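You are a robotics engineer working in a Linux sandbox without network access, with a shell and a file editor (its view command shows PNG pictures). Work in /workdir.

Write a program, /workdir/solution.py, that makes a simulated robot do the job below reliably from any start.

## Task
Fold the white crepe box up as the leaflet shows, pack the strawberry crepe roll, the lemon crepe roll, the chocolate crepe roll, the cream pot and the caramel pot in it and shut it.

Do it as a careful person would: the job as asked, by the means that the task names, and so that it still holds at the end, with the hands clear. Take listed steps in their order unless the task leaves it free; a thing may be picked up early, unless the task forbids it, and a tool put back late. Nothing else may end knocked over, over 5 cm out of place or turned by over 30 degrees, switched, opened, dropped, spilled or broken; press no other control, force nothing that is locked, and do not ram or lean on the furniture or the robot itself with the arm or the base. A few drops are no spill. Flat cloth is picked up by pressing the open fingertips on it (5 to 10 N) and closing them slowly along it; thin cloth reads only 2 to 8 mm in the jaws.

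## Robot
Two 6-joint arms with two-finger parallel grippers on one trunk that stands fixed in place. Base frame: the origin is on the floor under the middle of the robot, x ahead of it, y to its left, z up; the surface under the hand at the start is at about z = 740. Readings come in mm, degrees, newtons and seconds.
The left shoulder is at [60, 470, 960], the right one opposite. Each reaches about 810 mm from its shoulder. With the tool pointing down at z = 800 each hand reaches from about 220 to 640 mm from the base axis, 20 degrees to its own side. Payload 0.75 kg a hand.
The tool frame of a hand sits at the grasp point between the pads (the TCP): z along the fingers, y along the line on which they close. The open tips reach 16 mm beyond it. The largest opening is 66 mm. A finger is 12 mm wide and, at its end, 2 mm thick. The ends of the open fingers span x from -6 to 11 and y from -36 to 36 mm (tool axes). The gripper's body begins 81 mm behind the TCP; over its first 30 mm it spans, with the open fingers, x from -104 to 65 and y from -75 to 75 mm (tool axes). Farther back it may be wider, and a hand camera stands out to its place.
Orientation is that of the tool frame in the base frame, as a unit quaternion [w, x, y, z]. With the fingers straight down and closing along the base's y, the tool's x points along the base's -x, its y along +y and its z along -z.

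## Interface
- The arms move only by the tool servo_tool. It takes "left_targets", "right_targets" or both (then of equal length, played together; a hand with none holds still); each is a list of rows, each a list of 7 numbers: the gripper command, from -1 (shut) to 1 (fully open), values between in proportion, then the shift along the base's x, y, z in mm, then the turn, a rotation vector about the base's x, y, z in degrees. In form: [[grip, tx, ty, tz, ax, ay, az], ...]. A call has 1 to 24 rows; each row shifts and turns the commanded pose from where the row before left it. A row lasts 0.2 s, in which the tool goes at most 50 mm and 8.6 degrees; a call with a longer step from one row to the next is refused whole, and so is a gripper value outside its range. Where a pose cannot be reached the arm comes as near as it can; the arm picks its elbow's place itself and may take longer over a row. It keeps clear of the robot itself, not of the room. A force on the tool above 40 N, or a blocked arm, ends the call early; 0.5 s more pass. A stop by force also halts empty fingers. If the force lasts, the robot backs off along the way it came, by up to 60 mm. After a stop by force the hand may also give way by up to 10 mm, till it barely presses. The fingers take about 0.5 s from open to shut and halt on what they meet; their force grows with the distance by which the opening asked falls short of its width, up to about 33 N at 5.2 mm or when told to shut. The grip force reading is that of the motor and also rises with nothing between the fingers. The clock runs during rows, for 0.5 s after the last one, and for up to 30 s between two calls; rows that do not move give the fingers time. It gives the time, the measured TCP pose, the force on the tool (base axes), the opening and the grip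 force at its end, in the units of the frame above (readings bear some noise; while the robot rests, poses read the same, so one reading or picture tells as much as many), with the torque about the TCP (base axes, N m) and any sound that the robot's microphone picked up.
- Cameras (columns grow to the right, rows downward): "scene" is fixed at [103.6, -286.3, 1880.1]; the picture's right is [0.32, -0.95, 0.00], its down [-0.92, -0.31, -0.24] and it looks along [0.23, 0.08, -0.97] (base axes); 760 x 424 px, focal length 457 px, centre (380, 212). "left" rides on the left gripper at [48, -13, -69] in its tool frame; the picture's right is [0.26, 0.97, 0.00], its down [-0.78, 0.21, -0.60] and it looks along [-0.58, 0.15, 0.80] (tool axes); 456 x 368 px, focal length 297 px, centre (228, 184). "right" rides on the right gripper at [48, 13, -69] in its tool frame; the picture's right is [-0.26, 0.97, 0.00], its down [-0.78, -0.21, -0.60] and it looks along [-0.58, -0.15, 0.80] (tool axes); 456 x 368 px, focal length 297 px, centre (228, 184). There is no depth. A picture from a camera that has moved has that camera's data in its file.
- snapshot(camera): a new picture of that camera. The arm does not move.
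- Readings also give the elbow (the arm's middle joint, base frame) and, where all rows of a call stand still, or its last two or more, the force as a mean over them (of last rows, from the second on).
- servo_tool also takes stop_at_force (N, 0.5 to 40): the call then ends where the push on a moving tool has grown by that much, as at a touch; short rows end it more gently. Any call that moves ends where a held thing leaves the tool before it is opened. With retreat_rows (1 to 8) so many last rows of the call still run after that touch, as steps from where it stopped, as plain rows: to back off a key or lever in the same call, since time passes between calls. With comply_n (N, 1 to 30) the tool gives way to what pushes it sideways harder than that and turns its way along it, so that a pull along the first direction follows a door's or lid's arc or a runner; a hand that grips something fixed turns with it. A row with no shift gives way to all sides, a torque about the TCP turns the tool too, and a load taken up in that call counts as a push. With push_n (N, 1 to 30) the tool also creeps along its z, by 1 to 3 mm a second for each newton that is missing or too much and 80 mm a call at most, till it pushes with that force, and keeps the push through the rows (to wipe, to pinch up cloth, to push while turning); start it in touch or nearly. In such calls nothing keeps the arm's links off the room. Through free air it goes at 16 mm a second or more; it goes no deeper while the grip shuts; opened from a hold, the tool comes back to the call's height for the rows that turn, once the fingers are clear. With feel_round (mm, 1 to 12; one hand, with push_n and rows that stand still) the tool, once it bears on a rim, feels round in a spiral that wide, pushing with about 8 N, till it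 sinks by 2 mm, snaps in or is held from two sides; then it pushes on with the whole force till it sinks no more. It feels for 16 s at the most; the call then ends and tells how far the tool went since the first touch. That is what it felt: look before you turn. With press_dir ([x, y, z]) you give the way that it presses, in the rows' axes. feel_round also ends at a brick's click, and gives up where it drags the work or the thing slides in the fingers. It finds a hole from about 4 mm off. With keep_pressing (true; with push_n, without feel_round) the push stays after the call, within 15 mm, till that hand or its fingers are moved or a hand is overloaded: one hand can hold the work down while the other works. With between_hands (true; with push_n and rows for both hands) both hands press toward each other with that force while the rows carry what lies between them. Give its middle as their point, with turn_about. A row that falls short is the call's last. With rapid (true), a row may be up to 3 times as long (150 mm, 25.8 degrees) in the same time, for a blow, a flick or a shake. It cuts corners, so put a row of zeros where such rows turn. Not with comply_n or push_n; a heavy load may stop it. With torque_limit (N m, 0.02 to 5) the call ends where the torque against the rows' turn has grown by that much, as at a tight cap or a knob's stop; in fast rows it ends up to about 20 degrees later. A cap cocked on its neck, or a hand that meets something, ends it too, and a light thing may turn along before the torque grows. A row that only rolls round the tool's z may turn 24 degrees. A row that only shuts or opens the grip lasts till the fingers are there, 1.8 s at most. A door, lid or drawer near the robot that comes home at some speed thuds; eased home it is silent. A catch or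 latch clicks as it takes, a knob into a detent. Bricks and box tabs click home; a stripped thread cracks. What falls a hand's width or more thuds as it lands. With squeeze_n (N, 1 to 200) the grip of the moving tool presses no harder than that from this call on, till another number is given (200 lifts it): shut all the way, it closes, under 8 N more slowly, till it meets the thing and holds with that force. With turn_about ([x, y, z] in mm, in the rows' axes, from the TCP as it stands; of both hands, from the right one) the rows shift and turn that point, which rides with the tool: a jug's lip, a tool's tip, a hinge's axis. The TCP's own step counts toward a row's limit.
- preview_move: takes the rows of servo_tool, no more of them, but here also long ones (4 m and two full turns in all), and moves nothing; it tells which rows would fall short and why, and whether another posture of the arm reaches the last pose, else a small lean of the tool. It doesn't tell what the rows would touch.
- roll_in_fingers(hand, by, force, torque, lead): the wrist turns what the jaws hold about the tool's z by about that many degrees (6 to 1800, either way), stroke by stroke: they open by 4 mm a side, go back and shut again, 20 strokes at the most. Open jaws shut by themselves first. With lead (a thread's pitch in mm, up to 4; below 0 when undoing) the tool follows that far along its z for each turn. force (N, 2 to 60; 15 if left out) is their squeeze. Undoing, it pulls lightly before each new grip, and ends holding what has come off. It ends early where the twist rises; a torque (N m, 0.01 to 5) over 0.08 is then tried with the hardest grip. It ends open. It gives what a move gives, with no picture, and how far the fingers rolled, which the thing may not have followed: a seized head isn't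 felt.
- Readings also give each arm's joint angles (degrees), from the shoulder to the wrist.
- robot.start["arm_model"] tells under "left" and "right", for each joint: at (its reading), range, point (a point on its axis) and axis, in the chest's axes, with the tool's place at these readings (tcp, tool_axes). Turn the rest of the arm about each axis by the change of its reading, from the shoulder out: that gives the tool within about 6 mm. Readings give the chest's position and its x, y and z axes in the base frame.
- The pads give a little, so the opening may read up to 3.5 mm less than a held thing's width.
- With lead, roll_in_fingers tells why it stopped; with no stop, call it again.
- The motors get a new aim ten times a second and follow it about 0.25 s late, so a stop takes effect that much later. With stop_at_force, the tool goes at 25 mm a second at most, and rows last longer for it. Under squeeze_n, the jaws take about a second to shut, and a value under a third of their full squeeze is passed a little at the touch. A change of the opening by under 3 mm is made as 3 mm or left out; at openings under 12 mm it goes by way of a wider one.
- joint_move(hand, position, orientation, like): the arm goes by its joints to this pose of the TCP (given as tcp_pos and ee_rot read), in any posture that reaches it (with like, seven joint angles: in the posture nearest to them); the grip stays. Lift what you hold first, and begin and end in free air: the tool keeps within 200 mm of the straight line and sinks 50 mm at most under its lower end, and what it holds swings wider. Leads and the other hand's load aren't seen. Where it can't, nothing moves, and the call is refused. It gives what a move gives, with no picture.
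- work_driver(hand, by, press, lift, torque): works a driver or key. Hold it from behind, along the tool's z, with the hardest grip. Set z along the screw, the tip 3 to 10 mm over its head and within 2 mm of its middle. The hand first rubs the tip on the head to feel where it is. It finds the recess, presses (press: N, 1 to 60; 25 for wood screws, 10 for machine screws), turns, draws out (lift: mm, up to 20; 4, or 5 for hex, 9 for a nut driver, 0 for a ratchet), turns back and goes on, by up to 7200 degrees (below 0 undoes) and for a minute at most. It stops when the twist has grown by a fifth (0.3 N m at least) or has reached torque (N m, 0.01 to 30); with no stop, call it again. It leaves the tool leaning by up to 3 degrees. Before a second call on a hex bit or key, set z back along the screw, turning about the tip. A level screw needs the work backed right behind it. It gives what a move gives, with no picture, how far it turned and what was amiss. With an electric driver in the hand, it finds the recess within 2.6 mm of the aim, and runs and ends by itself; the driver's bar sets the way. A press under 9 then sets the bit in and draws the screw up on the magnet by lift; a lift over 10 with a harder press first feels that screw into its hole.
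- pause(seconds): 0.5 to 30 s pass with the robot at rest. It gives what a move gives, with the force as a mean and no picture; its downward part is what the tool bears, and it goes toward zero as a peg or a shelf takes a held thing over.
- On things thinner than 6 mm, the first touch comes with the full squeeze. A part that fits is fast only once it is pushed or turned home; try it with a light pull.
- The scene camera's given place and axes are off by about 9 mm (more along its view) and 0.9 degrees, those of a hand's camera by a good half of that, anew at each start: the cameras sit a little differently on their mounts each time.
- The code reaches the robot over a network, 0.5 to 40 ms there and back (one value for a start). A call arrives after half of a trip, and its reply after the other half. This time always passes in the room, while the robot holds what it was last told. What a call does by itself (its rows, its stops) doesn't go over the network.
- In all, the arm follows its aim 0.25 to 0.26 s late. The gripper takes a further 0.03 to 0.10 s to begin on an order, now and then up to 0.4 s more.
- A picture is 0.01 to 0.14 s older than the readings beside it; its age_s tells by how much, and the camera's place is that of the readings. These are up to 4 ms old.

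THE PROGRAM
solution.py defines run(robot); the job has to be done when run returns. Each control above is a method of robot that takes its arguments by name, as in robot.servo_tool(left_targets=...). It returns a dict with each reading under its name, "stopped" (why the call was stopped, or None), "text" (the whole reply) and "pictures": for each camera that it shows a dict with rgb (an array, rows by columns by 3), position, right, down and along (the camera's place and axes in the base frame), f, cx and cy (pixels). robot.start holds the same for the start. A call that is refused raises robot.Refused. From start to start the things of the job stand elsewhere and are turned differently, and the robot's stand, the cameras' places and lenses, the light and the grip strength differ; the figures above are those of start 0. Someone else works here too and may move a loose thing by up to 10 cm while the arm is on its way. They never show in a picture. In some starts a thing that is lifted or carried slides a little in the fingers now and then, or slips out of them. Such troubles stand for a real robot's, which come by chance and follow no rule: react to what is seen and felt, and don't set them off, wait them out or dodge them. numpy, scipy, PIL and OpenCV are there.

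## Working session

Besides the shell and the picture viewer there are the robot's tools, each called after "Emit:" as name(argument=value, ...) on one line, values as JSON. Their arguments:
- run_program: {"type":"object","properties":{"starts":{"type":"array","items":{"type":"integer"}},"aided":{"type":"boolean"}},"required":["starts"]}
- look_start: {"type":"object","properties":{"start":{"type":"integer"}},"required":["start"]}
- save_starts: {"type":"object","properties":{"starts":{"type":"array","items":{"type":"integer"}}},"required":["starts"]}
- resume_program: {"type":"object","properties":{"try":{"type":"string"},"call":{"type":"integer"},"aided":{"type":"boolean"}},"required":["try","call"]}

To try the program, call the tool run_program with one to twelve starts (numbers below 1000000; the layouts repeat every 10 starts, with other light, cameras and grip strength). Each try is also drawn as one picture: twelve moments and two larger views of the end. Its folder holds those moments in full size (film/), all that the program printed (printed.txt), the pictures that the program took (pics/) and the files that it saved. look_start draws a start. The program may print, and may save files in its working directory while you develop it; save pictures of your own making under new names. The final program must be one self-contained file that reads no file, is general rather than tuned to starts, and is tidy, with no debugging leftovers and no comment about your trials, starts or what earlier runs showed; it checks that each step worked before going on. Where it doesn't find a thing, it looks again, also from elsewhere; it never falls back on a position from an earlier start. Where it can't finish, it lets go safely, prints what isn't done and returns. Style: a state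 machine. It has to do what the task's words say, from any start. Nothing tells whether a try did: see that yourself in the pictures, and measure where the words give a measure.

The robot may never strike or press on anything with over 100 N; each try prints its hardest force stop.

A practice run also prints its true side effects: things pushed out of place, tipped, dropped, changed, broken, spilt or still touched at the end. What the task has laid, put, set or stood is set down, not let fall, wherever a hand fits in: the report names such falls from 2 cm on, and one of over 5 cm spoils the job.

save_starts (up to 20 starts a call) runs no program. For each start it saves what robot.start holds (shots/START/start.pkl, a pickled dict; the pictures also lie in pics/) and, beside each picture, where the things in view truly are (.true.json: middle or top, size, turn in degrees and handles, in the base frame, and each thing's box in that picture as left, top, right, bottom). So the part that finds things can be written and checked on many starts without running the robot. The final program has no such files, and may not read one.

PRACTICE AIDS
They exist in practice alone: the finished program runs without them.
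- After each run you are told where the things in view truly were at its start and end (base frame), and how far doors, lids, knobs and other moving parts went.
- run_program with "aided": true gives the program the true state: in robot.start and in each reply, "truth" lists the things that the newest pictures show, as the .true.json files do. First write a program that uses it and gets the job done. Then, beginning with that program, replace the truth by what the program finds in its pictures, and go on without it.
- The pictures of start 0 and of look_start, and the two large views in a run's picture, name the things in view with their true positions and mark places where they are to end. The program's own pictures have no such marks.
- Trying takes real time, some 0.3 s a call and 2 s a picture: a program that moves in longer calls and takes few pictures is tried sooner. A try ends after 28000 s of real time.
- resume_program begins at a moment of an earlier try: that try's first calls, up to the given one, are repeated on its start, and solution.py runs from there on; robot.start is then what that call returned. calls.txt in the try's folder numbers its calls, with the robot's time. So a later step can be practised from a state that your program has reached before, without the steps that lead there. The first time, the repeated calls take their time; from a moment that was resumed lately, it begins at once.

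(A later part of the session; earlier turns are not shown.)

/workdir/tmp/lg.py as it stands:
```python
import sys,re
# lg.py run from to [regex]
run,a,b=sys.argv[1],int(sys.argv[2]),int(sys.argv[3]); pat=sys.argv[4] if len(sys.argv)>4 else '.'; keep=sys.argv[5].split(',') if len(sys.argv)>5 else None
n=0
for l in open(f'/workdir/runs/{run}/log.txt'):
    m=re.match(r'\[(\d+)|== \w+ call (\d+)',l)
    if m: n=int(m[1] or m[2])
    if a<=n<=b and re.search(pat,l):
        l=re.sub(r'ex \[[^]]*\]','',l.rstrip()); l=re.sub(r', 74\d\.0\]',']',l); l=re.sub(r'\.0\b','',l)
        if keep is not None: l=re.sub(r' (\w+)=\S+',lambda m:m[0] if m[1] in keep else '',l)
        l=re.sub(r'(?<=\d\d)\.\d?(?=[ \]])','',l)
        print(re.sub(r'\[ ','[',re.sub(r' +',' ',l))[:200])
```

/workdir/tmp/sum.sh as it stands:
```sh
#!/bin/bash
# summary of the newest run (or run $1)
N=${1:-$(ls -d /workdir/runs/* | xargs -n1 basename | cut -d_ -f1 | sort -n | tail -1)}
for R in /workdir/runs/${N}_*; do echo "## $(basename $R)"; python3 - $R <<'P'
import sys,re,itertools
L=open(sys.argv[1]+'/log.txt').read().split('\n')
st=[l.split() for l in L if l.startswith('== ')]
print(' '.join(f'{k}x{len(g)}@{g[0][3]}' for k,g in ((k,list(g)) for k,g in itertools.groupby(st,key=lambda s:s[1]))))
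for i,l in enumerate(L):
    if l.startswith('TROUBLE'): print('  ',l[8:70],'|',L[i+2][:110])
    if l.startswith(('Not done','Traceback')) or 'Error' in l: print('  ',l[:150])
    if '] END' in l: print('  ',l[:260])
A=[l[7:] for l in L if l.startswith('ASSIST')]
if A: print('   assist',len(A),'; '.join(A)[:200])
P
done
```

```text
truly, at the end (base frame, mm): white crepe box right side middle [301.0, 10.0, 768.0], turned to 89.5 degrees (shut 90.0, open 0.0); white crepe box right lid wing middle [308.0, 7.0, 771.0], turned to 93.8 degrees (shut 90.0, open 0.0); white crepe box wall top middle [403.0, 114.0, 795.0], turned to 85.9 degrees (shut 90.0, open 0.0); white crepe box front wall middle [402.0, 118.0, 768.0], turned to 89.5 degrees (shut 90.0, open 0.0); white crepe box inner wall middle [403.0, 111.0, 769.0], turned to 93.3 degrees (shut 90.0, open 0.0)
truly, parts that move: white crepe box lid turns from 90 (shut) to 0 (open) degrees: 0 at the start, -0.3 to 93 on the way, 93 at the end; white crepe box front wall turns from 90 (shut) to 0 (open) degrees: -0 at the start, -0.2 to 90.6 on the way, 89.5 at the end; white crepe box lid flap turns from 90 (shut) to 0 (open) degrees: 0 at the start, 0 to 123.4 on the way, 87 at the end; white crepe box right lid wing turns from 90 (shut) to 0 (open) degrees: 0 at the start, 0 to 167.9 on the way, 93.8 at the end; white crepe box wall top turns from 90 (shut) to 0 (open) degrees: -0 at the start, -0.3 to 87.4 on the way, 85.9 at the end; white crepe box left lid wing turns from 90 (shut) to 0 (open) degrees: 0 at the start, 0 to 168.9 on the way, 95 at the end; white crepe box right side turns from 90 (shut) to 0 (open) degrees: 0 at the start, 0 to 141.1 on the way, 89.5 at the end; white crepe box left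 side turns from 90 (shut) to 0 (open) degrees: 0 at the start, 0 to 140.2 on the way, 89.5 at the end

start 48: the program ran to its end; ended at 1341 s after 962 calls; force stops 5, the hardest at 40 N; side effects: none; picture: runs/119_start48/film.png
truly, at the start (base frame, mm): white crepe box middle [338.0, 122.0, 741.0], turned 162.0 degrees; strawberry crepe roll middle [322.0, 466.0, 750.0], turned -98.0 degrees; white crepe box inside top [338.0, 120.0, 743.0], turned 162.0 degrees; lemon crepe roll middle [511.0, 485.0, 750.0], turned 174.0 degrees; chocolate crepe roll middle [416.0, -287.0, 750.0], turned -11.0 degrees; cream pot middle [601.0, -288.0, 750.0], turned 13.0 degrees; caramel pot middle [353.0, -364.0, 750.0], turned -43.0 degrees; white crepe box left lid wing middle [369.0, -166.0, 741.0], turned to 0.0 degrees (shut 90.0, open 0.0); white crepe box lid middle [257.0, -126.0, 741.0], turned to 0.0 degrees (shut 90.0, open 0.0); white crepe box left back ear middle [419.0, -44.0, 741.0], turned to 0.0 degrees (shut 90.0, open 0.0); white crepe box back wall middle [297.0, -5.0, 741.0], turned to -0.0 degrees (shut 90.0, open 0.0); white crepe box right side middle [216.0, 162.0, 741.0], turned to 0.0 degrees (shut 90.0, open 0.0); white crepe box front wall middle [380.0, 249.0, 741.0], turned to -0.0 degrees (shut 90.0, open 0.0); white crepe box wall top middle [389.0, 277.0, 741.0], turned to -0.0 degrees (shut 90.0, open 0.0); white crepe box right front ear middle [258.0, 288.0, 741.0], turned to -0.0 degrees (shut 90.0, open 0.0); white crepe box left side middle [460.0, 82.0, 741.0], turned to 0.0 degrees (shut 90.0, open 0.0)
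truly, at the end (base frame, mm): white crepe box wall top middle [401.0, 114.0, 795.0], turned to 81.7 degrees (shut 90.0, open 0.0); white crepe box front wall middle [401.0, 117.0, 768.0], turned to 89.5 degrees (shut 90.0, open 0.0); white crepe box inner wall middle [401.0, 110.0, 769.0], turned to 97.4 degrees (shut 90.0, open 0.0); white crepe box right back ear middle [332.0, -94.0, 768.0], turned to 90.8 degrees (shut 90.0, open 0.0); white crepe box right side middle [301.0, 9.0, 768.0], turned to 89.5 degrees (shut 90.0, open 0.0); white crepe box right lid wing middle [306.0, 5.0, 770.0], turned to 90.6 degrees (shut 90.0, open 0.0); white crepe box back wall middle [404.0, -97.0, 768.0], turned to 88.5 degrees (shut 90.0, open 0.0); white crepe box lid middle [403.0, 4.0, 791.0], turned to 93.2 degrees (shut 90.0, open 0.0)
truly, parts that move: white crepe box left lid wing turns from 90 (shut) to 0 (open) degrees: 0 at the start, 0 to 170.2 on the way, 94.7 at the end; white crepe box lid turns from 90 (shut) to 0 (open) degrees: 0 at the start, -0.2 to 93.2 on the way, 93.2 at the end; white crepe box left back ear turns from 90 (shut) to 0 (open) degrees: 0 at the start, -1.1 to 158.6 on the way, 90.8 at the end; white crepe box back wall turns from 90 (shut) to 0 (open) degrees: -0 at the start, -1.2 to 90.5 on the way, 88.5 at the end; white crepe box right side turns from 90 (shut) to 0 (open) degrees: 0 at the start, 0 to 138.5 on the way, 89.5 at the end; white crepe box front wall turns from 90 (shut) to 0 (open) degrees: -0 at the start, -0.2 to 90.5 on the way, 89.5 at the end; white crepe box wall top turns from 90 (shut) to 0 (open) degrees: -0 at the start, -0.4 to 87 on the way, 81.7 at the end; white crepe box right front ear turns from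 90 (shut) to 0 (open) degrees: -0 at the start, -5.9 to 154.4 on the way, 89.6 at the end

start 49: the program ran to its end; ended at 1218 s after 801 calls; force stops 1, the hardest at 40 N; side effects: none; picture: runs/119_start49/film.png
truly, at the start (base frame, mm): white crepe box middle [373.0, 83.0, 741.0], turned 152.0 degrees; strawberry crepe roll middle [439.0, 423.0, 750.0], turned -106.0 degrees; white crepe box inside top [372.0, 82.0, 743.0], turned 152.0 degrees; lemon crepe roll middle [619.0, 268.0, 750.0], turned 172.0 degrees; chocolate crepe roll middle [421.0, -328.0, 750.0], turned -69.0 degrees; cream pot middle [417.0, -511.0, 750.0], turned 27.0 degrees; caramel pot middle [573.0, -483.0, 750.0], turned -40.0 degrees; white crepe box left lid wing middle [355.0, -206.0, 741.0], turned to 0.0 degrees (shut 90.0, open 0.0); white crepe box right side middle [259.0, 142.0, 741.0], turned to 0.0 degrees (shut 90.0, open 0.0); white crepe box left back ear middle [425.0, -94.0, 741.0], turned to 0.0 degrees (shut 90.0, open 0.0); white crepe box lid middle [252.0, -149.0, 741.0], turned to 0.0 degrees (shut 90.0, open 0.0); white crepe box back wall middle [311.0, -35.0, 741.0], turned to -0.0 degrees (shut 90.0, open 0.0); white crepe box front wall middle [434.0, 201.0, 741.0], turned to -0.0 degrees (shut 90.0, open 0.0); white crepe box right back ear middle [198.0, 25.0, 741.0], turned to 0.0 degrees (shut 90.0, open 0.0); white crepe box left side middle [486.0, 24.0, 741.0], turned to 0.0 degrees (shut 90.0, open 0.0); white crepe box right front ear middle [320.0, 260.0, 741.0], turned to -0.0 degrees (shut 90.0, open 0.0)
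truly, at the end (base frame, mm): white crepe box right side middle [294.0, -4.0, 768.0], turned to 89.5 degrees (shut 90.0, open 0.0); white crepe box right lid wing middle [301.0, -8.0, 771.0], turned to 98.2 degrees (shut 90.0, open 0.0); white crepe box wall top middle [396.0, 99.0, 795.0], turned to 82.7 degrees (shut 90.0, open 0.0); white crepe box back wall middle [395.0, -112.0, 768.0], turned to 88.4 degrees (shut 90.0, open 0.0); white crepe box front wall middle [396.0, 102.0, 768.0], turned to 89.5 degrees (shut 90.0, open 0.0); white crepe box inner wall middle [396.0, 95.0, 769.0], turned to 96.4 degrees (shut 90.0, open 0.0)
truly, parts that move: white crepe box left lid wing turns from 90 (shut) to 0 (open) degrees: 0 at the start, 0 to 168 on the way, 96 at the end; white crepe box right side turns from 90 (shut) to 0 (open) degrees: 0 at the start, 0 to 138.7 on the way, 89.5 at the end; white crepe box left back ear turns from 90 (shut) to 0 (open) degrees: 0 at the start, -1 to 158 on the way, 90.4 at the end; white crepe box lid turns from 90 (shut) to 0 (open) degrees: 0 at the start, -0.2 to 92.9 on the way, 92.9 at the end; white crepe box back wall turns from 90 (shut) to 0 (open) degrees: -0 at the start, -0.6 to 90.5 on the way, 88.4 at the end; white crepe box front wall turns from 90 (shut) to 0 (open) degrees: -0 at the start, -0.2 to 90.6 on the way, 89.5 at the end; white crepe box right back ear turns from 90 (shut) to 0 (open) degrees: 0 at the start, -1 to 152.5 on the way, 90.5 at the end; white crepe box left side turns from 90 (shut) to 0 (open) degrees: 0 at the start, 0 to 141.2 on the way, 89.5 at the end
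```

```bash
cd /workdir; bash tmp/sum.sh | cut -c1-330
```

```text
## 119_start24
surveyx1@0 make_roomx1@31 far_sidex3@102 near_sidex3@188 inner_wallx3@254 earsx3@306 front_wallx1@358 lid_edgesx14@399 packingx7@650 lid_upx2@768 lid_overx1@791
   [823 t1214] END box [408.8  -1.1  -0.4] [407.0, 0.0, 741.0] 180.0  front=92/90 rim=86/83 inner=92/96 back=87/88 lid=94/93 flap=65/87 sN=87/89 feN=87/90 beN=81/90 wN=92/92 sF=91/89 feF=87/90 beF=83/90 wF=103/101
   assist 2 flap 65 87.1; beN 81 89.9
## 119_start30
surveyx1@0 make_roomx1@31 recoverx1@64 make_roomx1@74 far_sidex3@98 near_sidex3@163 inner_wallx3@231 earsx3@299 front_wallx1@351 lid_edgesx12@393 packingx7@623 lid_upx2@748 lid_overx1@786
   64 play < move < carry < set_aside < clear_way < make_room | Setback in make_room: what the fingers held has left them
   [819 t1220] END box [401.4  -7.6   0.4] [404.0, -11.0, 741.0] 180.0  front=89/90 rim=86/82 inner=93/97 back=90/88 lid=91/93 flap=74/87 sN=87/89 feN=89/90 beN=89/90 wN=90/90 sF=91/89 feF=88/90 beF=83/90 wF=91/92
## 119_start36
surveyx1@0 make_roomx1@31 far_sidex3@98 near_sidex3@165 inner_wallx4@249 earsx3@313 front_wallx1@364 lid_edgesx14@409 packingx7@683 lid_upx2@805 lid_overx1@828
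   [861 t1255] END box [404.1  -0.1   0.6] [402.0, -1.0, 741.0] -179.0  front=89/90 rim=84/82 inner=91/97 back=89/88 lid=92/93 flap=73/87 sN=85/89 feN=88/91 beN=86/90 wN=93/92 sF=90/89 feF=88/91 beF=83/90 wF=97/97
## 119_start41
surveyx1@0 make_roomx1@31 far_sidex3@96 near_sidex3@160 inner_wallx3@244 earsx3@295 front_wallx1@347 lid_edgesx13@389 packingx3@631 recoverx1@687 packingx2@696 recoverx1@712 packingx2@721 recoverx1@738 packingx6@747 lid_upx2@842 lid_overx1@865
   687 play < move < carry < set_aside < pack < packing | Setback in packing: what the fingers held has left them
   712 play < move < carry < set_aside < pack < packing | Setback in packing: what the fingers held has left them
   738 play < move < carry < set_aside < pack < packing | Setback in packing: what the fingers held has left them
   [898 t1343] END box [404.3   2.2   0.3] [403.0, 2.0, 741.0] 180.0  front=90/90 rim=86/85 inner=92/94 back=89/88 lid=92/93 flap=67/87 sN=88/89 feN=88/90 beN=85/90 wN=94/94 sF=91/89 feF=92/91 beF=84/90 wF=99/96
   assist 1 flap 67 87.3
## 119_start42
surveyx1@0 make_roomx1@33 far_sidex3@96 near_sidex3@163 inner_wallx3@228 earsx3@280 front_wallx1@333 recoverx1@366 front_wallx1@377 lid_edgesx13@381 packingx6@610 lid_upx2@722 lid_overx1@745
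   366 play < set_grip < seat_tabs < front_wall | Setback in front_wall: stopped in row 1 (left hand): the force on the tool passed its limit at 42 N (the readi
   [778 t1143] END box [409.1   4.1   0.9] [408.0, -7.0, 741.0] -1.0  front=90/90 rim=85/86 inner=92/93 back=88/88 lid=96/93 flap=72/87 sN=87/89 feN=86/91 beN=84/90 wN=90/90 sF=92/89 feF=88/90 beF=84/90 wF=97/95
   assist 2 rim 74 87.9; wN 13 21.6
## 119_start43
surveyx1@0 make_roomx1@31 far_sidex4@95 near_sidex3@185 inner_wallx3@268 earsx3@320 front_wallx1@370 lid_edgesx12@412 packingx6@642 lid_upx2@756 lid_overx1@779
   [812 t1176] END box [403.6   3.9   1.4] [401.0, 5.0, 741.0] -179.0  front=91/90 rim=86/84 inner=91/95 back=88/88 lid=93/93 flap=66/87 sN=86/89 feN=89/90 beN=78/90 wN=95/96 sF=92/89 feF=90/91 beF=82/90 wF=98/96
   assist 3 sF 2 29.4; flap 66 87.1; beN 78 90.2
## 119_start44
surveyx1@0 make_roomx1@31 far_sidex3@107 near_sidex3@206 inner_wallx3@272 earsx3@338 front_wallx1@389 lid_edgesx11@432 packingx12@650 lid_upx2@824 lid_overx1@847
   [880 t1312] END box [404.4  -5.4  -0.1] [403.0, -4.0, 741.0] -180.0  front=90/90 rim=85/85 inner=92/94 back=88/88 lid=93/93 flap=68/87 sN=88/89 feN=89/90 beN=85/90 wN=91/91 sF=91/89 feF=90/90 beF=83/90 wF=88/88
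   assist 1 flap 68 86.9
## 119_start45
surveyx1@0 make_roomx1@31 far_sidex1@97 recoverx1@104 far_sidex3@115 near_sidex3@195 inner_wallx3@276 earsx3@327 front_wallx1@379 lid_edgesx13@419 packingx7@658 lid_upx2@793 lid_overx1@816
   104 play < move < drag < shift_box < raise_wall < far_side | Setback in far_side: stopped in row 3 (right hand): the force on the tool passed its limit at 40 N (the readin
   [849 t1244] END box [407.2  -6.1   0.4] [406.0, -9.0, 741.0] 180.0  front=90/90 rim=86/81 inner=93/98 back=89/89 lid=94/93 flap=71/87 sN=87/90 feN=89/90 beN=83/91 wN=90/88 sF=91/90 feF=89/90 beF=84/91 wF=93/94
## 119_start46
surveyx1@0 make_roomx1@32 recoverx1@66 make_roomx1@75 far_sidex3@118 near_sidex3@204 inner_wallx3@289 earsx3@338 front_wallx1@390 lid_edgesx1@431 recoverx7@449
   66 play < move < carry < set_aside < clear_way < make_room | Setback in make_room: what the fingers held has left them
   449 update < update < update < look < take_stock < clear_way < | Setback in lid_edges: the box is not to be seen
   455 update < update < update < inspect < recover | Setback in recover: the box is not to be seen
   461 update < update < update < inspect < recover | Setback in recover: the box is not to be seen
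   467 update < update < update < inspect < recover | Setback in recover: the box is not to be seen
   474 update < update < update < inspect < recover | Setback in recover: the box is not to be seen
   480 update < update < update < inspect < recover | Setback in recover: the box is not to be seen
   486 update < update < update < inspect < recover | Setback in recover: the box is not to be seen
   492 update < update < update < inspect < recover | Setback in recover: the box is not to be seen
   Not done: fold the lid's wings and flap; pack the three rolls and the two pots; raise the lid; shut the lid and tuck its flap in.
   [495 t764] END box [411.2 -27.2  -9.9] [231.0, -26.0, 109.0] -12.0 137 front=91/90 rim=86/84 inner=93/96 back=0/4 lid=0/4 sN=85/89 feN=89/90 beN=84/83 sF=87/89 feF=89/90 beF=83/83
## 119_start47
surveyx1@0 make_roomx1@31 far_sidex3@118 near_sidex3@183 inner_wallx3@253 earsx3@319 front_wallx1@371 lid_edgesx13@412 packingx7@669 lid_upx2@794 lid_overx1@817
   [850 t1268] END box [409.9   6.3   0. ] [403.0, 11.0, 741.0] -180.0  front=90/90 rim=85/86 inner=93/93 back=89/89 lid=93/93 flap=68/87 sN=85/90 feN=90/91 beN=83/91 wN=94/94 sF=91/90 feF=91/91 beF=83/91 wF=95/95
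   assist 1 back 1 10.1
## 119_start48
surveyx1@0 recoverx1@3 surveyx1@5 make_roomx1@63 far_sidex1@110 recoverx1@119 far_sidex1@130 recoverx1@139 far_sidex3@150 near_sidex4@250 inner_wallx3@352 earsx3@418 front_wallx1@488 lid_edgesx14@528 packingx6@790 lid_upx2@906 lid_overx1@929
   3 find_blank < survey | Setback in survey: the flat box is not to be seen
   119 play < move < drag < shift_box < raise_wall < far_side | Setback in far_side: stopped in row 3 (right hand): the force on the tool passed its limit at 40 N (the readin
   139 play < move < drag < shift_box < raise_wall < far_side | Setback in far_side: stopped in row 4 (right hand): the force on the tool passed its limit at 40 N (the readin
   [962 t1340] END box [404.6   9.5   0.8] [403.0, 10.0, 741.0] -179.0  front=91/90 rim=85/82 inner=91/97 back=88/88 lid=93/93 flap=68/87 sN=89/90 feN=88/90 beN=78/91 wN=92/91 sF=89/90 feF=88/90 beF=81/91 wF=94/95
   assist 2 wN 12 21.4; beN 78 90.8
## 119_start49
surveyx1@0 make_roomx1@31 far_sidex3@92 near_sidex3@171 inner_wallx3@252 earsx3@303 front_wallx1@353 lid_edgesx13@391 packingx7@625 lid_upx2@745 lid_overx1@768
   [801 t1216] END box [400.1  -4.3  -0.4] [395.0, -5.0, 741.0] 180.0  front=90/90 rim=85/83 inner=93/96 back=88/88 lid=94/93 flap=68/87 sN=86/90 feN=91/90 beN=80/90 wN=100/98 sF=91/90 feF=90/90 beF=83/90 wF=97/96
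   assist 1 beN 80 90.5
```

```bash
cd /workdir; python3 tmp/lg.py 119_start46 420 456 '.' front,rim,inner | cut -c1-190; sed -n 431,450p runs/119_start46/calls.txt | tr '\n' ';'; ls runs/119_start46/look_04[2-5]*.jpg; python3 - <<'E'
import cv2,glob,numpy as np
fs=sorted(glob.glob('/workdir/runs/119_start46/look_04[34]*.jpg'))
ims=[cv2.imread(f) for f in fs]; print(fs,[i.shape for i in ims])
W=max(i.shape[1] for i in ims)
M=np.vstack([np.pad(i,((0,0),(0,W-i.shape[1]),(0,0))) for i in ims[-4:]])
cv2.imwrite('/workdir/tmp/m1.png',cv2.resize(M,None,fx=.62,fy=.62,interpolation=cv2.INTER_AREA))
E
```

```text
[420] above 8.4 r at [296 128 807] err [-1.7 -1.2 -2.8] F [4.5 9.2 -6. ] op 0 front=90 rim=58 inner=120.6
!! 424 ['heard: click, click']
[424] pressed 8.7 [4.6 -4. 14] 751 r at [297 127 793] err [1.6 3.7 11] F [1.7 0.3 35] op 0 front=90 rim=86 inner=94.3
[431 t650] look s0.91 l0.91 box [364 8.4 0.3] [363, 6] -179 front=91/90 rim=86/85 inner=93/94
== lid_edges call 431 t 650 cpu 41
[432 t650] look s0.91 box [364 8.2 0.4] [363, 6] -179 front=91/90 rim=86/85 inner=93/94
[435 t655] look s0.87 l0.93 box [364 7.7 0.3] [363, 6] -179 front=92/90 rim=86/85 inner=93/94
[439] drag [-1. -6. 7. -2.] r at [393 -266 743] err [-6.9 2.3 1.3] F [-14 -3.2 21] op 0
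[440] drag [-2. -4. 1. -1.] r at [398 -268 743] err [-6.5 2.6 1.3] F [-14 -3.3 20] op 0
[441] drag [-3. -4. 1. -1.] r at [399 -268 743] err [-7. 3.1 1.3] F [-13 -2.9 18] op 0
[447 t666] look s0.69 l0.06 r0.13 box [411 -27 -9.9] [391, -24, 819] 174 16 front=91/90 rim=86/84 inner=93/96
!! 448 ['heard: thud']
[449 t671] look s0.11 box [411 -27 -9.9] [231, -26, 109] -12 137 front=91/90 rim=86/84 inner=93/96
TROUBLE 449 update < update < update < look < take_stock < clear_way < shift_box < lid_edges
[449 t671] box [411 -27 -9.9] [231, -26, 109] -12 137 front=91/90 rim=86/84 inner=93/96
Setback in lid_edges: the box is not to be seen
== recover call 449 t 671 cpu 45
[455 t683] look s0.12 l0.06 box [411 -27 -9.9] [231, -26, 109] -12 137 front=91/90 rim=86/84 inner=93/96
TROUBLE 455 update < update < update < inspect < recover
[455 t683] box [411 -27 -9.9] [231, -26, 109] -12 137 front=91/90 rim=86/84 inner=93/96
Setback in recover: the box is not to be seen
== recover call 455 t 683 cpu 47
431 649.5 s servo_tool;432 649.6 s snapshot;433 654.6 s servo_tool;434 654.6 s snapshot;435 654.6 s snapshot;436 655.9 s servo_tool;437 656.6 s servo_tool;438 658.0 s servo_tool;439 659.8 s servo_tool;440 660.7 s servo_tool;441 661.6 s servo_tool;442 662.5 s servo_tool;443 664.3 s servo_tool;444 665.6 s servo_tool;445 665.6 s snapshot;446 665.6 s snapshot;447 665.6 s snapshot;448 671.1 s servo_tool;449 671.1 s snapshot;450 673.8 s servo_tool;runs/119_start46/look_0431.jpg
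runs/119_start46/look_0432.jpg
runs/119_start46/look_0435.jpg
runs/119_start46/look_0447.jpg
runs/119_start46/look_0449.jpg
runs/119_start46/look_0455.jpg
['/workdir/runs/119_start46/look_0431.jpg', '/workdir/runs/119_start46/look_0432.jpg', '/workdir/runs/119_start46/look_0435.jpg', '/workdir/runs/119_start46/look_0447.jpg', '/workdir/runs/119_start46/look_0449.jpg'] [(424, 1520, 3), (424, 760, 3), (424, 1520, 3), (424, 2280, 3), (424, 760, 3)]
```

View /workdir/tmp/m1.png

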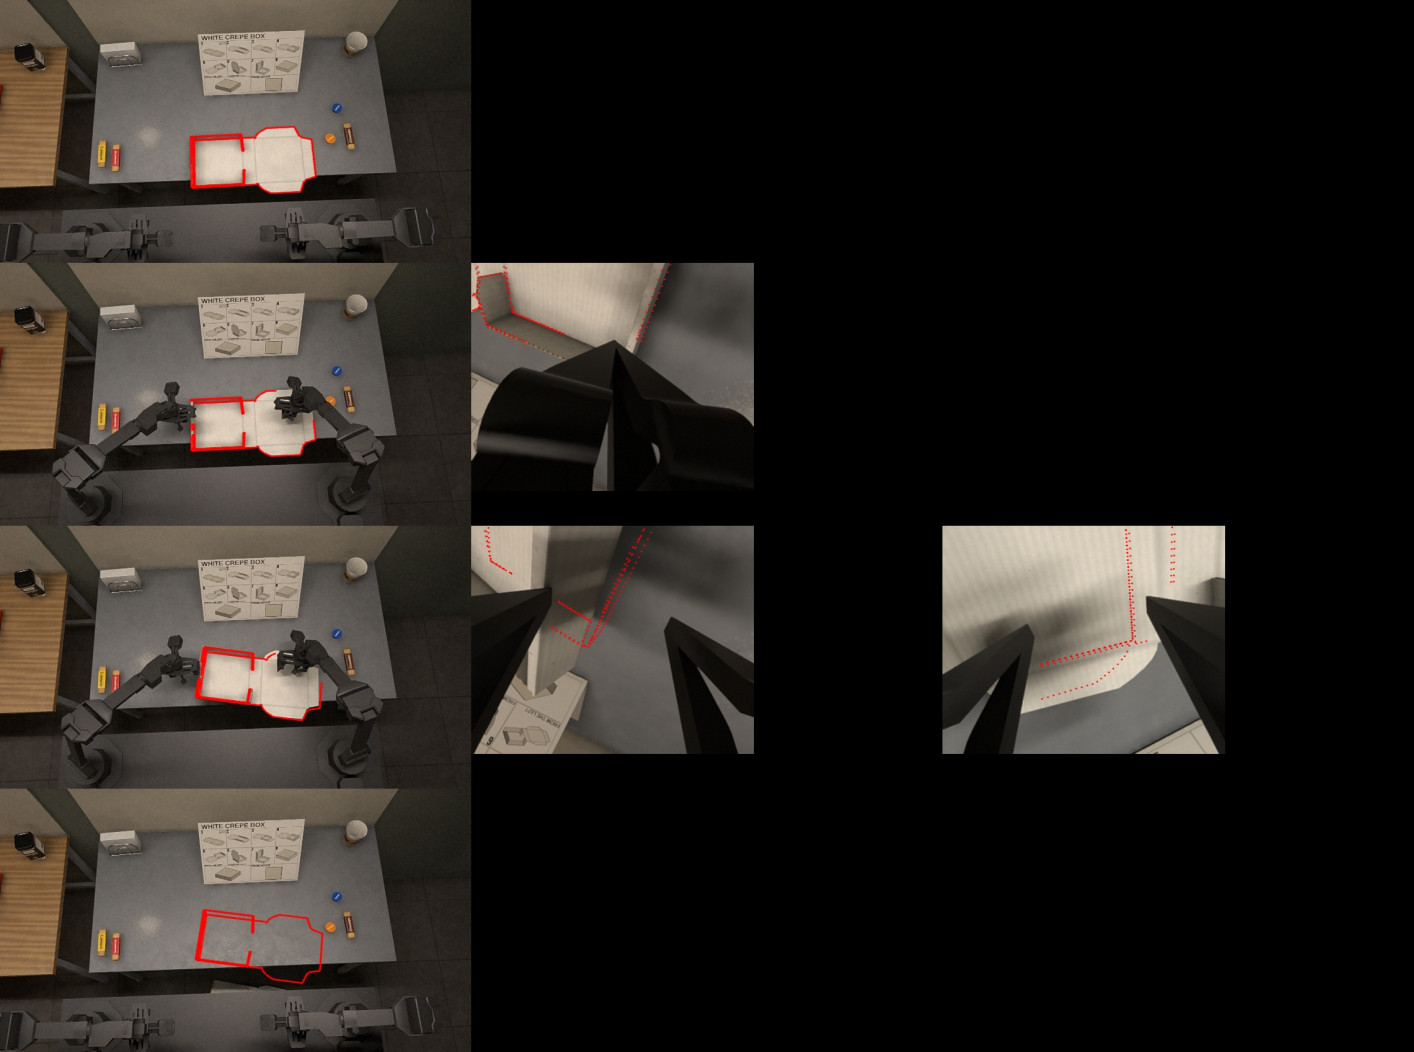

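```bash
cd /workdir && wc -l src/* && cat src/f_cell.py
```

```text
   105 src/a_base.py
   310 src/b_arm.py
   176 src/c_box.py
   257 src/d_sight.py
   106 src/e_goods.py
   271 src/f_cell.py
   308 src/f_pack.py
   323 src/g_fold.py
   144 src/h_lid.py
   159 src/j_job.py
  2159 total
# ---------------------------------------------------------------------------- the work place

CLEAR_X = 480.0     # up to here nothing tall stands on the table
STILL = 0.01        # the spread of something that is taken as known


def leaning(arm, away, outward, closing):
    """Tool axes with the hand leaning away from the robot and out to its own side."""
    lean = vec(np.tan(np.radians(away)), np.tan(np.radians(outward)) * arm.side, 1)
    return tool_axes(-lean, closing)


def drawn_in(target):
    """The same Way, but no farther out than where the table is clear of tall things."""
    return target._replace(p=np.minimum(target.p, vec(CLEAR_X, np.inf, np.inf)))


def between(name, low, high):
    """Guesses at a crease's angle."""
    return [{name: angle} for angle in np.arange(low, high + .1, 2)]


def free_pose(box, shift):
    """The box's pose on the table, as an unknown for a fit."""
    return box.pose, box.pose.copy(), vec(shift, shift, STILL, STILL, STILL, shift / 3)


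def off_blank(points, poses):
    """How far these points lie outside the flat blank at any of these poses."""
    distances = []
    for pose in poses:
        local = (points - pose[:3]) @ turn(pose[5] * EZ)
        distances.append(np.maximum(np.abs(local[..., 0]) - 155, np.abs(local[..., 1] + 93.5) - 313.5))
    return np.min(distances, 0)


class Cell:
    """The robot with what it knows of the box, and the moves that all steps share."""

    def __init__(self, link):
        self.robot = Robot(link)
        self.box = Box(400, 0)
        self.unsure = []        # lists of guesses at the creases' angles, for the next pictures to choose from
        self.scene_error = np.zeros(6)
        self.setbacks = 0       # how often the present state has gone wrong
        self.load = None        # the arm that carries an item, and its TCP's height at the table
        self.greys = {}         # the table's colour in each camera

    @property
    def left(self):
        return self.robot.left

    @property
    def right(self):
        return self.robot.right

    def view(self, camera):
        return View(self.robot, getattr(camera, 'name', camera), self.scene_error)

    def choose_rests(self):
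        """Find for each arm the pose in which it hides least of the table from the scene camera."""
        eye = self.view('scene').eye
        spots = np.array([(x, y, TABLE) for x in range(260, 720, 30) for y in range(-600, 601, 30)])
        weights = np.where((spots[:, 0] < 560) & (np.abs(spots[:, 1]) < 400), 3, 1)
        for arm in self.robot.arms:
            def cost(rest):
                return weights @ hidden(arm.solids(arm.reach(rest)), eye, spots, 9) + norm(rest.p - vec(400, 0, 850)) / 20

            turns = [turn(angle * arm.side * EZ) for angle in range(-90, 46, 15)]
            arm.rest = min((Way(arm.shoulder + R @ vec(radius, 0, height), R @ DOWN, OPEN)
                            for R in turns for radius, height in ((230, 60), (160, 20), (200, 150))), key=cost)

    @staticmethod
    def at_rest(arm):
        return norm(arm.aimed().p - arm.rest.p) < 15

    def park(self, *arms):
        """Take the hands up and out of the scene camera's view."""
        away = {arm: arm.rest for arm in arms or self.robot.arms if not self.at_rest(arm)}
        if away:
            self.robot.swing(away)

    def find_blank(self):
        """Find the flat blank in the scene camera's view; after a setback the hands' cameras help.  Gives that view."""
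        scene, self.box = self.view('scene'), Box(430, 0)
        views = [scene] + (self.look_round() if self.setbacks else [])
        self.box.pose = search(views, self.box, [*range(-48, 49, 3), *range(132, 229, 3)], 230, 9)[0]
        self.box.pose = search([scene], self.box, self.box.pose[5] + np.arange(-4, 5, 2), 60, 4)[0]
        fit([scene], self.box, [free_pose(self.box, 20)], (8, 5, 3))
        if scene.agreement(self.box) < .5:
            raise Trouble('the flat box is not to be seen')
        return scene

    def look_round(self):
        """Pictures of the table from both hands' cameras, in many postures."""
        views = []
        for x, y, z, away, outward, roll in (
                (370, 190, 980, 0, 0, 0), (400, 170, 880, 0, 0, 73), (330, 200, 850, 0, 45, 0), (450, 150, 850, -20, 25, 0),
                (480, 250, 860, -40, 10, -90), (400, 250, 880, 0, 0, -90), (330, 250, 860, 40, 10, -90)):
            self.robot.swing({arm: Way(vec(x, y * arm.side, z), leaning(arm, away, outward, turn(EZ * roll * arm.side) @ EY))
                              for arm in self.robot.arms})
            self.robot.wait(.5)
            views += [self.view(arm) for arm in self.robot.arms]
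        return views

    def calibrate(self, scene):
        """Learn the joints' and cameras' errors, and the table's colour, from pictures of the flat blank."""
        box, arms, taken, views = self.box, self.robot.arms, [scene], self.look_round()
        scene_error = (self.scene_error, 0, vec(9, 9, 12, .9, .9, .9))

        def adjust(spans):
            unknowns = [(box.pose, vec(0, 0, TABLE + CARD / 2, 0, 0, 0), vec(1e4, 1e4, STILL, STILL, STILL, 1e4)), scene_error]
            for arm in arms:
                unknowns += [(arm.offset, 0, vec(1.2, .6, .6, 2.5, 2, 2.5)), (arm.mount, 0, vec(6, 6, 6, .45, .45, .45))]
            fit(taken, box, unknowns + [(view.slack, 0, vec(.7, .7, .7, .15, .15, .15)) for view in taken[1:]], spans)

        def prepare(view, reach):
            view.slack[:] = 0
            view.update()
            align(view, box, reach)
            fit([view], box, [(view.slack, 0, vec(10, 10, 10, 3, 3, 3))], (12, 8, 5, 3))
            support, weights = view.support(box)
            return (support - .7) @ weights

        before = [arm.offset.copy() for arm in arms]
        shift = common_place(views, box)
        box.pose[:3] += shift
        self.scene_error[:3] += shift
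        scene.update()
        for reach, most in ((60, 2), (45, 4), (45, 8), (30, 8)):
            merits = {view: prepare(view, reach) for view in views if view not in taken}
            taken += [view for view in sorted(merits, key=merits.get, reverse=True)[:most] if merits[view] > 0]
            adjust((5, 4, 3))
            scene.mask()
            fit([scene], box, [scene_error], (16, 10, 6))
            taken[1:] = [view for view in taken[1:] if view.agreement(box) > .7]
        adjust((4, 3))
        for arm, offset in zip(arms, before):
            arm.aim = arm.aim + arm.offset - offset
        if scene.agreement(box) < .6 or min(sum(view.arm is arm for view in taken) for arm in arms) < 3:
            raise Trouble('the pictures of the flat box do not agree')
        spots = vec(430, 0, TABLE) + grid(480, 10) * vec(.27, 1, 0)
        spots = spots[off_blank(spots, [box.pose]) > 15]
        for camera in (None, *arms):
            self.greys[camera] = np.median(np.vstack([view.colours(spots) for view in (scene, *views) if view.arm is camera]), 0)

    def look(self, *arms):
        """Bring the box up to date from the scene camera and these hands' cameras.  Gives the scene view."""
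        views = [self.view(camera) for camera in ('scene', *arms)]
        self.update(views)
        return views[0]

    def inspect(self):
        """Bring the box up to date from a free scene view and from the left hand's camera, held before its front."""
        self.park()
        scene, arm = self.view('scene'), self.left
        place = self.box.pose[:3] + vec(30 * (self.setbacks % 3) - 110, 190, 200)
        self.robot.swing({arm: drawn_in(Way(np.maximum(place, 240 * EX - 100 * EY), leaning(arm, 0, 40, EY), OPEN))})
        near = self.view(arm)
        self.park()
        self.update([scene, near])

    def likely_poses(self, views, panels):
        """Where the box may be, going by these panels: first near where it was, then farther off."""
        box = self.box.folded({})
        near = lambda: search(views, box, box.pose[5] + np.arange(-4, 5, 2), 16, 4, panels)
        first, *others = near()
        yield from (first, box.pose, *others[:2])
        for box.pose in search(views[:1], box, box.pose[5] + np.arange(-45, 46, 3), 140, 7, panels)[:3]:
            yield near()[0]

    def refine(self, views, pose, sure):
        """The box as it fits the views from this pose on, with its unsure creases as they bear out best."""
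        box = self.box.folded({})
        box.pose[:], spreads = pose, np.where((np.abs(box.angles) > 1) & (len(views) > 1), 1, STILL)
        for view in views:
            view.slack[:] = 0
            view.update()
        slack = [(view.slack, 0, vec(.5, .5, .5, .12, .12, .12) * (1 if view.arm else vec(3, 3, 3, .2, .2, .8)))
                 for view in views if views[1:]]
        fit(views, box, [free_pose(box, 5)] + slack, (8, 5), sure)
        for guesses in self.unsure:
            box = box.folded(max(guesses, key=lambda angles: merit(views, box.folded(angles), carried(angles), 1.3)))
            spreads[[INDEX[name] for name in guesses[0]]] = 10 / len(guesses[0])
        fit(views, box, [free_pose(box, 5), (box.angles, box.angles.copy(), spreads)] + slack, (6, 4, 3))
        return box

    def update(self, views):
        """Fit the box to the views, of which the first is the scene camera's."""
        sure, trials = ~carried(name for guesses in self.unsure for name in guesses[0]), []
        for pose in self.likely_poses(views, sure):
            box = self.refine(views, pose, sure)
            agreements = [view.agreement(box) for view in views]
            trials.append((merit(views, box) - norm(box.pose - self.box.pose) / 8, max(agreements), box))
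            if agreements[0] > .8 and min(agreements) > .7:
                break
        _, agreement, box = max(trials, key=lambda trial: trial[0])
        if agreement < .6:
            raise Trouble('the box is not to be seen')
        self.box.pose[:], self.box.angles[:], self.unsure = box.pose, box.angles, []

    def rise(self, *arms, by=60, grip=None):
        self.robot.move({arm: Way(arm.aimed().p + EZ * by, arm.aimed().R, grip) for arm in arms})

    def drag(self, goal):
        """Slide the box to a pose, with a fingertip of each hand pressing on it."""
        robot, start = self.robot, self.box.pose.copy()
        choices = {self.left: product((0, -50, 50), (104.5,), (57.5,), (-5, 12)) if self.box['front'] > 80 else
                   product((0, -45, 45), (30, 65, -10), (CARD,), (-5, 12)),
                   self.right: product((0, 50, -50), (-260, -210, -310), (CARD,), (-5, 12))}

        def at(arm, spot, t, height, push=None):
            box, (x, y, z, away) = self.box.folded({}), spot
            box.pose = start + (goal - start) * t
            return way(box.at(x, y, z + height), leaning(arm, away, 20, EY), grip=0, push=push)

        def unease(arm, spot):
            ends = [at(arm, spot, t, height) for t in (0, 1) for height in (0, 90)]
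            joints = [arm.reach(end) for end in ends]
            if any(q is None for q in joints):
                return np.inf
            least = np.min(joints[::2], 0)
            return max(0, 45 - least[2]) + max(0, 28 - least[4]) + max(0, 310 - ends[0].p[0]) / 2

        spots = {arm: min(choices[arm], key=lambda spot: unease(arm, spot)) for arm in robot.arms}
        robot.swing({arm: at(arm, spots[arm], 0, 90) for arm in spots})
        self.look(self.left)
        start = self.box.pose.copy()
        robot.move({arm: at(arm, spots[arm], 0, 12) for arm in spots})
        robot.settle(*spots, within=1.5)
        robot.move({arm: at(arm, spots[arm], 0, -3, -8 * EZ) for arm in spots}, speed=5)
        paths, pushes = {}, {}
        for arm, spot in spots.items():
            height = arm.pose().p[2] - at(arm, spot, 0, 0).p[2] - 1
            pushes[arm] = 1.5 * unit(at(arm, spot, 1, 0).p - at(arm, spot, 0, 0).p + 1e-6) - 10 * EZ
            paths[arm] = [at(arm, spot, t, height, pushes[arm]) for t in np.linspace(.2, 1, 5)]
        robot.move(paths, speed=8)
        for _ in range(3):
            misses = {arm: (paths[arm][-1].p - arm.pose().p) * vec(1, 1, 0) for arm in spots}
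            self.note(self.right, [], 'drag %s' % np.round(list(misses.values()))[:, :2].ravel())
            if max(map(norm, misses.values())) < 5:
                break
            robot.move({arm: Way(arm.aimed().p + .8 * misses[arm], arm.aimed().R, push=pushes[arm]) for arm in spots}, speed=4)
        miss = np.mean([paths[arm][-1].p - arm.pose().p for arm in spots], 0)
        robot.move({arm: Way(arm.pose().p + EZ * 4, arm.aimed().R) for arm in spots}, speed=4)
        self.rise(*spots, by=90, grip=OPEN)
        self.box.pose = goal - np.r_[miss[:2], 0, 0, 0, 0]
        self.look(*spots)

    def let_go(self):
        """Set down what is carried, open the fingers from what is between them and draw the hands back."""
        robot, openings = self.robot, {arm: OPEN if arm.opening > 1.5 else 0 for arm in self.robot.arms}
        if self.load:
            (arm, height), self.load = self.load, None
            p, R = arm.pose()[:2]
            if arm.opening > 15:
                openings[arm] = min(OPEN, arm.opening + 12)
                with suppress(Trouble):
                    robot.move({arm: Way(vec(*p[:2], height + 2), R)}, speed=5, stop_at_force=12)
        for arm, opening in openings.items():
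            p, R = arm.pose()[:2]
            try:
                robot.move({arm: Way(p - 2 * R[:, 2] + EZ, R, opening)}, hold=4, squeeze_n=200)
                if p[2] < TABLE + 200:
                    robot.move({arm: Way(p - 60 * R[:, 2], R)}, speed=12)
                    robot.move({arm: drawn_in(Way(p - 60 * R[:, 2] + vec(0, 60 * arm.side, 70), R))})
            except Trouble:
                robot.play({arm: [(arm.aim - vec(10, 12, 0, 0, 0, 0), arm.grip, ZERO)]})

    def note(self, arm, name, tag):  # dev
        pass  # dev
```

```bash
cd /workdir && cat src/j_job.py && cat src/a_base.py
```

```text
# --------------------------------------------------------------------------------------- job

STATES = {'survey': 'find the flat box',
          'make_room': 'clear the table round it',
          'far_side': 'raise the far side wall',
          'near_side': 'raise the near side wall',
          'inner_wall': 'crease the inner wall',
          'ears': 'turn the four ears in',
          'front_wall': 'raise the front wall and latch the inner wall over the ears',
          'lid_edges': "fold the lid's wings and flap",
          'packing': 'pack the three rolls and the two pots',
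          'lid_up': 'raise the lid',
          'lid_over': 'shut the lid and tuck its flap in'}


class Job(Closer):
    """The state machine.  Each state does one piece of work, checks it and names the next state."""

    clicks = 0          # the clicks that were heard before the front wall went up
    interrupted = None  # the state to go back to after a recovery

    def survey(self):
        self.choose_rests()
        self.park()
        scene = self.find_blank()
        if cos(self.box.pose[5]) < 0:
            self.robot.mirror()
            self.choose_rests()
            scene = self.find_blank()
        self.box.pose[5] = wrap(self.box.pose[5])
        self.calibrate(scene)
        return 'make_room'

    def make_room(self):
        self.clear_way(list(WORK_POSES))
        return 'far_side'

    def raise_wall(self, name, pose, along, bend, seconds, enough):
        """Take a wall one stage further up.  Gives whether it stands."""
        if self.box[name] < enough:
            self.shift_box(pose, 22 if self.box[name] > 5 else 14)
            if self.box[name] < 27:
                self.pinch(self.left, name, along)
            else:
                self.crease(self.left, name, along, bend, seconds)
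        return self.box[name] >= enough

    def far_side(self):
        return 'near_side' if self.raise_wall(('side', FAR), 'far', -72, 141, 20, 72) else 'far_side'

    def near_side(self):
        return 'inner_wall' if self.raise_wall(('side', NEAR), 'near', 72, 142, 20, 72) else 'near_side'

    def inner_wall(self):
        return 'ears' if self.raise_wall('inner', 'near', -18, 140, 2, 55) else 'inner_wall'

    def ears(self):
        for side in (NEAR, FAR):
            if min(self.box[name, side] for name in ('front ear', 'back ear')) < 65:
                self.shift_box('front')
                self.fold_ears(side)
                return 'ears'
        return 'front_wall'

    def front_wall(self):
        if self.box['front'] < 80:
            self.clicks = self.robot.clicks
        if self.robot.clicks == self.clicks:
            self.shift_box('front')
            pin = self.hold_base()
            if self.box['front'] < 80:
                self.roll_front(pin)
            self.fork(pin)
            self.seat_tabs(self.clicks)
        tabs = self.robot.clicks - self.clicks
        if tabs:
            self.box = self.box.folded(LATCHED).folded(dict.fromkeys(product(('side', 'front ear'), (NEAR, FAR)), 89))
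            self.unsure = [] if tabs > 1 else [[LATCHED] + FRONT_STATES[1:]]
        self.inspect()
        if not tabs or self.box['front'] < 80:
            raise Trouble('the front wall has not latched')
        return 'lid_edges'

    def lid_edges(self):
        for name, along, bend, enough in ((('wing', NEAR), -30, 170, 87), (('wing', FAR), 20, 170, 87), ('flap', 0, 125, 55)):
            if self.box[name] < enough:
                self.shift_box('lid', 22 if self.box['wing', NEAR] > 5 else 14)
                self.park(self.left)
                if self.box[name] < 30:
                    self.pinch(self.right, name, along)
                else:
                    self.hem(self.right, name, along, bend)
                return 'lid_edges'
        return 'packing'

    def packing(self):
        self.take_stock()
        for item in self.items:
            if not self.in_box(item):
                self.pack(item)
                return 'packing'
        return 'lid_up'

    def lid_up(self):
        if self.lid_bend() > 11:
            return 'lid_over'
        self.shift_box('lid', 22)
        self.hold_rim()
        self.lift_lid()
        self.park(self.right)
        self.look()
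        return 'lid_up'

    def lid_over(self):
        if self.lid_bend() < 138:
            if self.at_rest(self.left):
                self.hold_rim()
            self.push_lid()
        if self.lid_bend() < 172:
            self.tuck_flap()
            self.park()
            self.robot.wait(5)
            self.box = self.box.folded(SHUT)
            self.inspect()
        if self.lid_bend() < 172:
            raise Trouble('the lid has not stayed shut')
        return 'done'

    def recover(self):
        self.let_go()
        if self.interrupted != 'survey':
            self.inspect()
        return self.interrupted

    def give_up(self, state):
        with suppress(Trouble):
            self.let_go()
            self.park()
        first = list(STATES).index(self.interrupted if state == 'recover' else state)
        print('Not done:', '; '.join(list(STATES.values())[first:]) + '.')

    def run(self, state='survey'):
        visits, troubles = Counter(), Counter()
        while state != 'done':
            if visits[state] >= 40 or troubles[state] >= 7:
                return self.give_up(state)
            visits[state] += 1
            self.setbacks = troubles[state]
            try:
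                state = self.step(state)
            except (Trouble, self.robot.link.Refused) as trouble:
                print(f'Setback in {state}: {trouble}')
                troubles[state] += 1
                if state != 'recover':
                    state, self.interrupted = 'recover', state
        print('The box is folded, packed and shut.')

    def step(self, state):  # dev
        return getattr(self, state)()  # dev
"""Fold a roll-end box up from its flat blank, pack it and shut it, with two arms.

Lengths are in mm, angles in degrees and forces in N.  The program works in a frame in which the
blank's lid lies to the robot's right; if it lies to the left, readings and orders are mirrored.
"""
import re
from collections import Counter, namedtuple
from contextlib import suppress
from copy import copy
from functools import partial
from itertools import product

import cv2
import numpy as np
from scipy import ndimage
from scipy.spatial import ConvexHull
from scipy.spatial.transform import Rotation

TABLE = 740.0
EX, EY, EZ = np.eye(3)
ZERO = np.zeros(3)


class Trouble(Exception):
    """A step did not go as planned."""


class Slipped(Trouble):
    """What the fingers held has left them."""


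class Overloaded(Trouble):
    """The force on a tool has passed the robot's limit."""


# ---------------------------------------------------------------------------------- geometry

def vec(*values):
    return np.array(values, float)


def norm(v):
    return float(np.linalg.norm(v))


def unit(v):
    return np.asarray(v, float) / norm(v)


def sin(angle):
    return np.sin(np.radians(angle))


def cos(angle):
    return np.cos(np.radians(angle))


def atan2(y, x):
    return np.degrees(np.arctan2(y, x))


def wrap(angle):
    return (angle + 180) % 360 - 180


def turn(rotation_vector):
    return cv2.Rodrigues(np.radians(np.asarray(rotation_vector, float)))[0]


def turn_vector(matrix):
    return Rotation.from_matrix(matrix).as_rotvec(degrees=True)


def tool_axes(along, closing):
    """The tool's orientation with its fingers along one direction and closing along another."""
    z = unit(along)
    y = unit(closing - z * (z @ closing))
    return np.column_stack([np.cross(y, z), y, z])


class Solid:
    """A convex body, given by its corners."""

    def __init__(self, corners):
        self.corners = np.array(corners, float)
        planes = np.unique(ConvexHull(self.corners).equations.round(5), axis=0)
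        self.normals, self.offsets = planes[:, :3], planes[:, 3]

    @classmethod
    def block(cls, xs, ys, zs):
        return cls([(x, y, z) for x in xs for y in ys for z in zs])

    def distance(self, points):
        """How far each point lies outside (less than the true distance near corners)."""
        return (points @ self.normals.T + self.offsets).max(-1)

    def hides(self, eye, points, margin=0.0):
        """Whether the body lies between the eye and each point."""
        start = self.normals @ eye + self.offsets - margin
        rate = (points - eye) @ self.normals.T
        with np.errstate(divide='ignore', invalid='ignore'):
            at = -start / rate
        enter = np.where(rate < 0, at, 0).max(1)
        leave = np.where(rate >= 0, at, 1).min(1)
        return np.maximum(enter, 0) < np.minimum(leave, 1)
```

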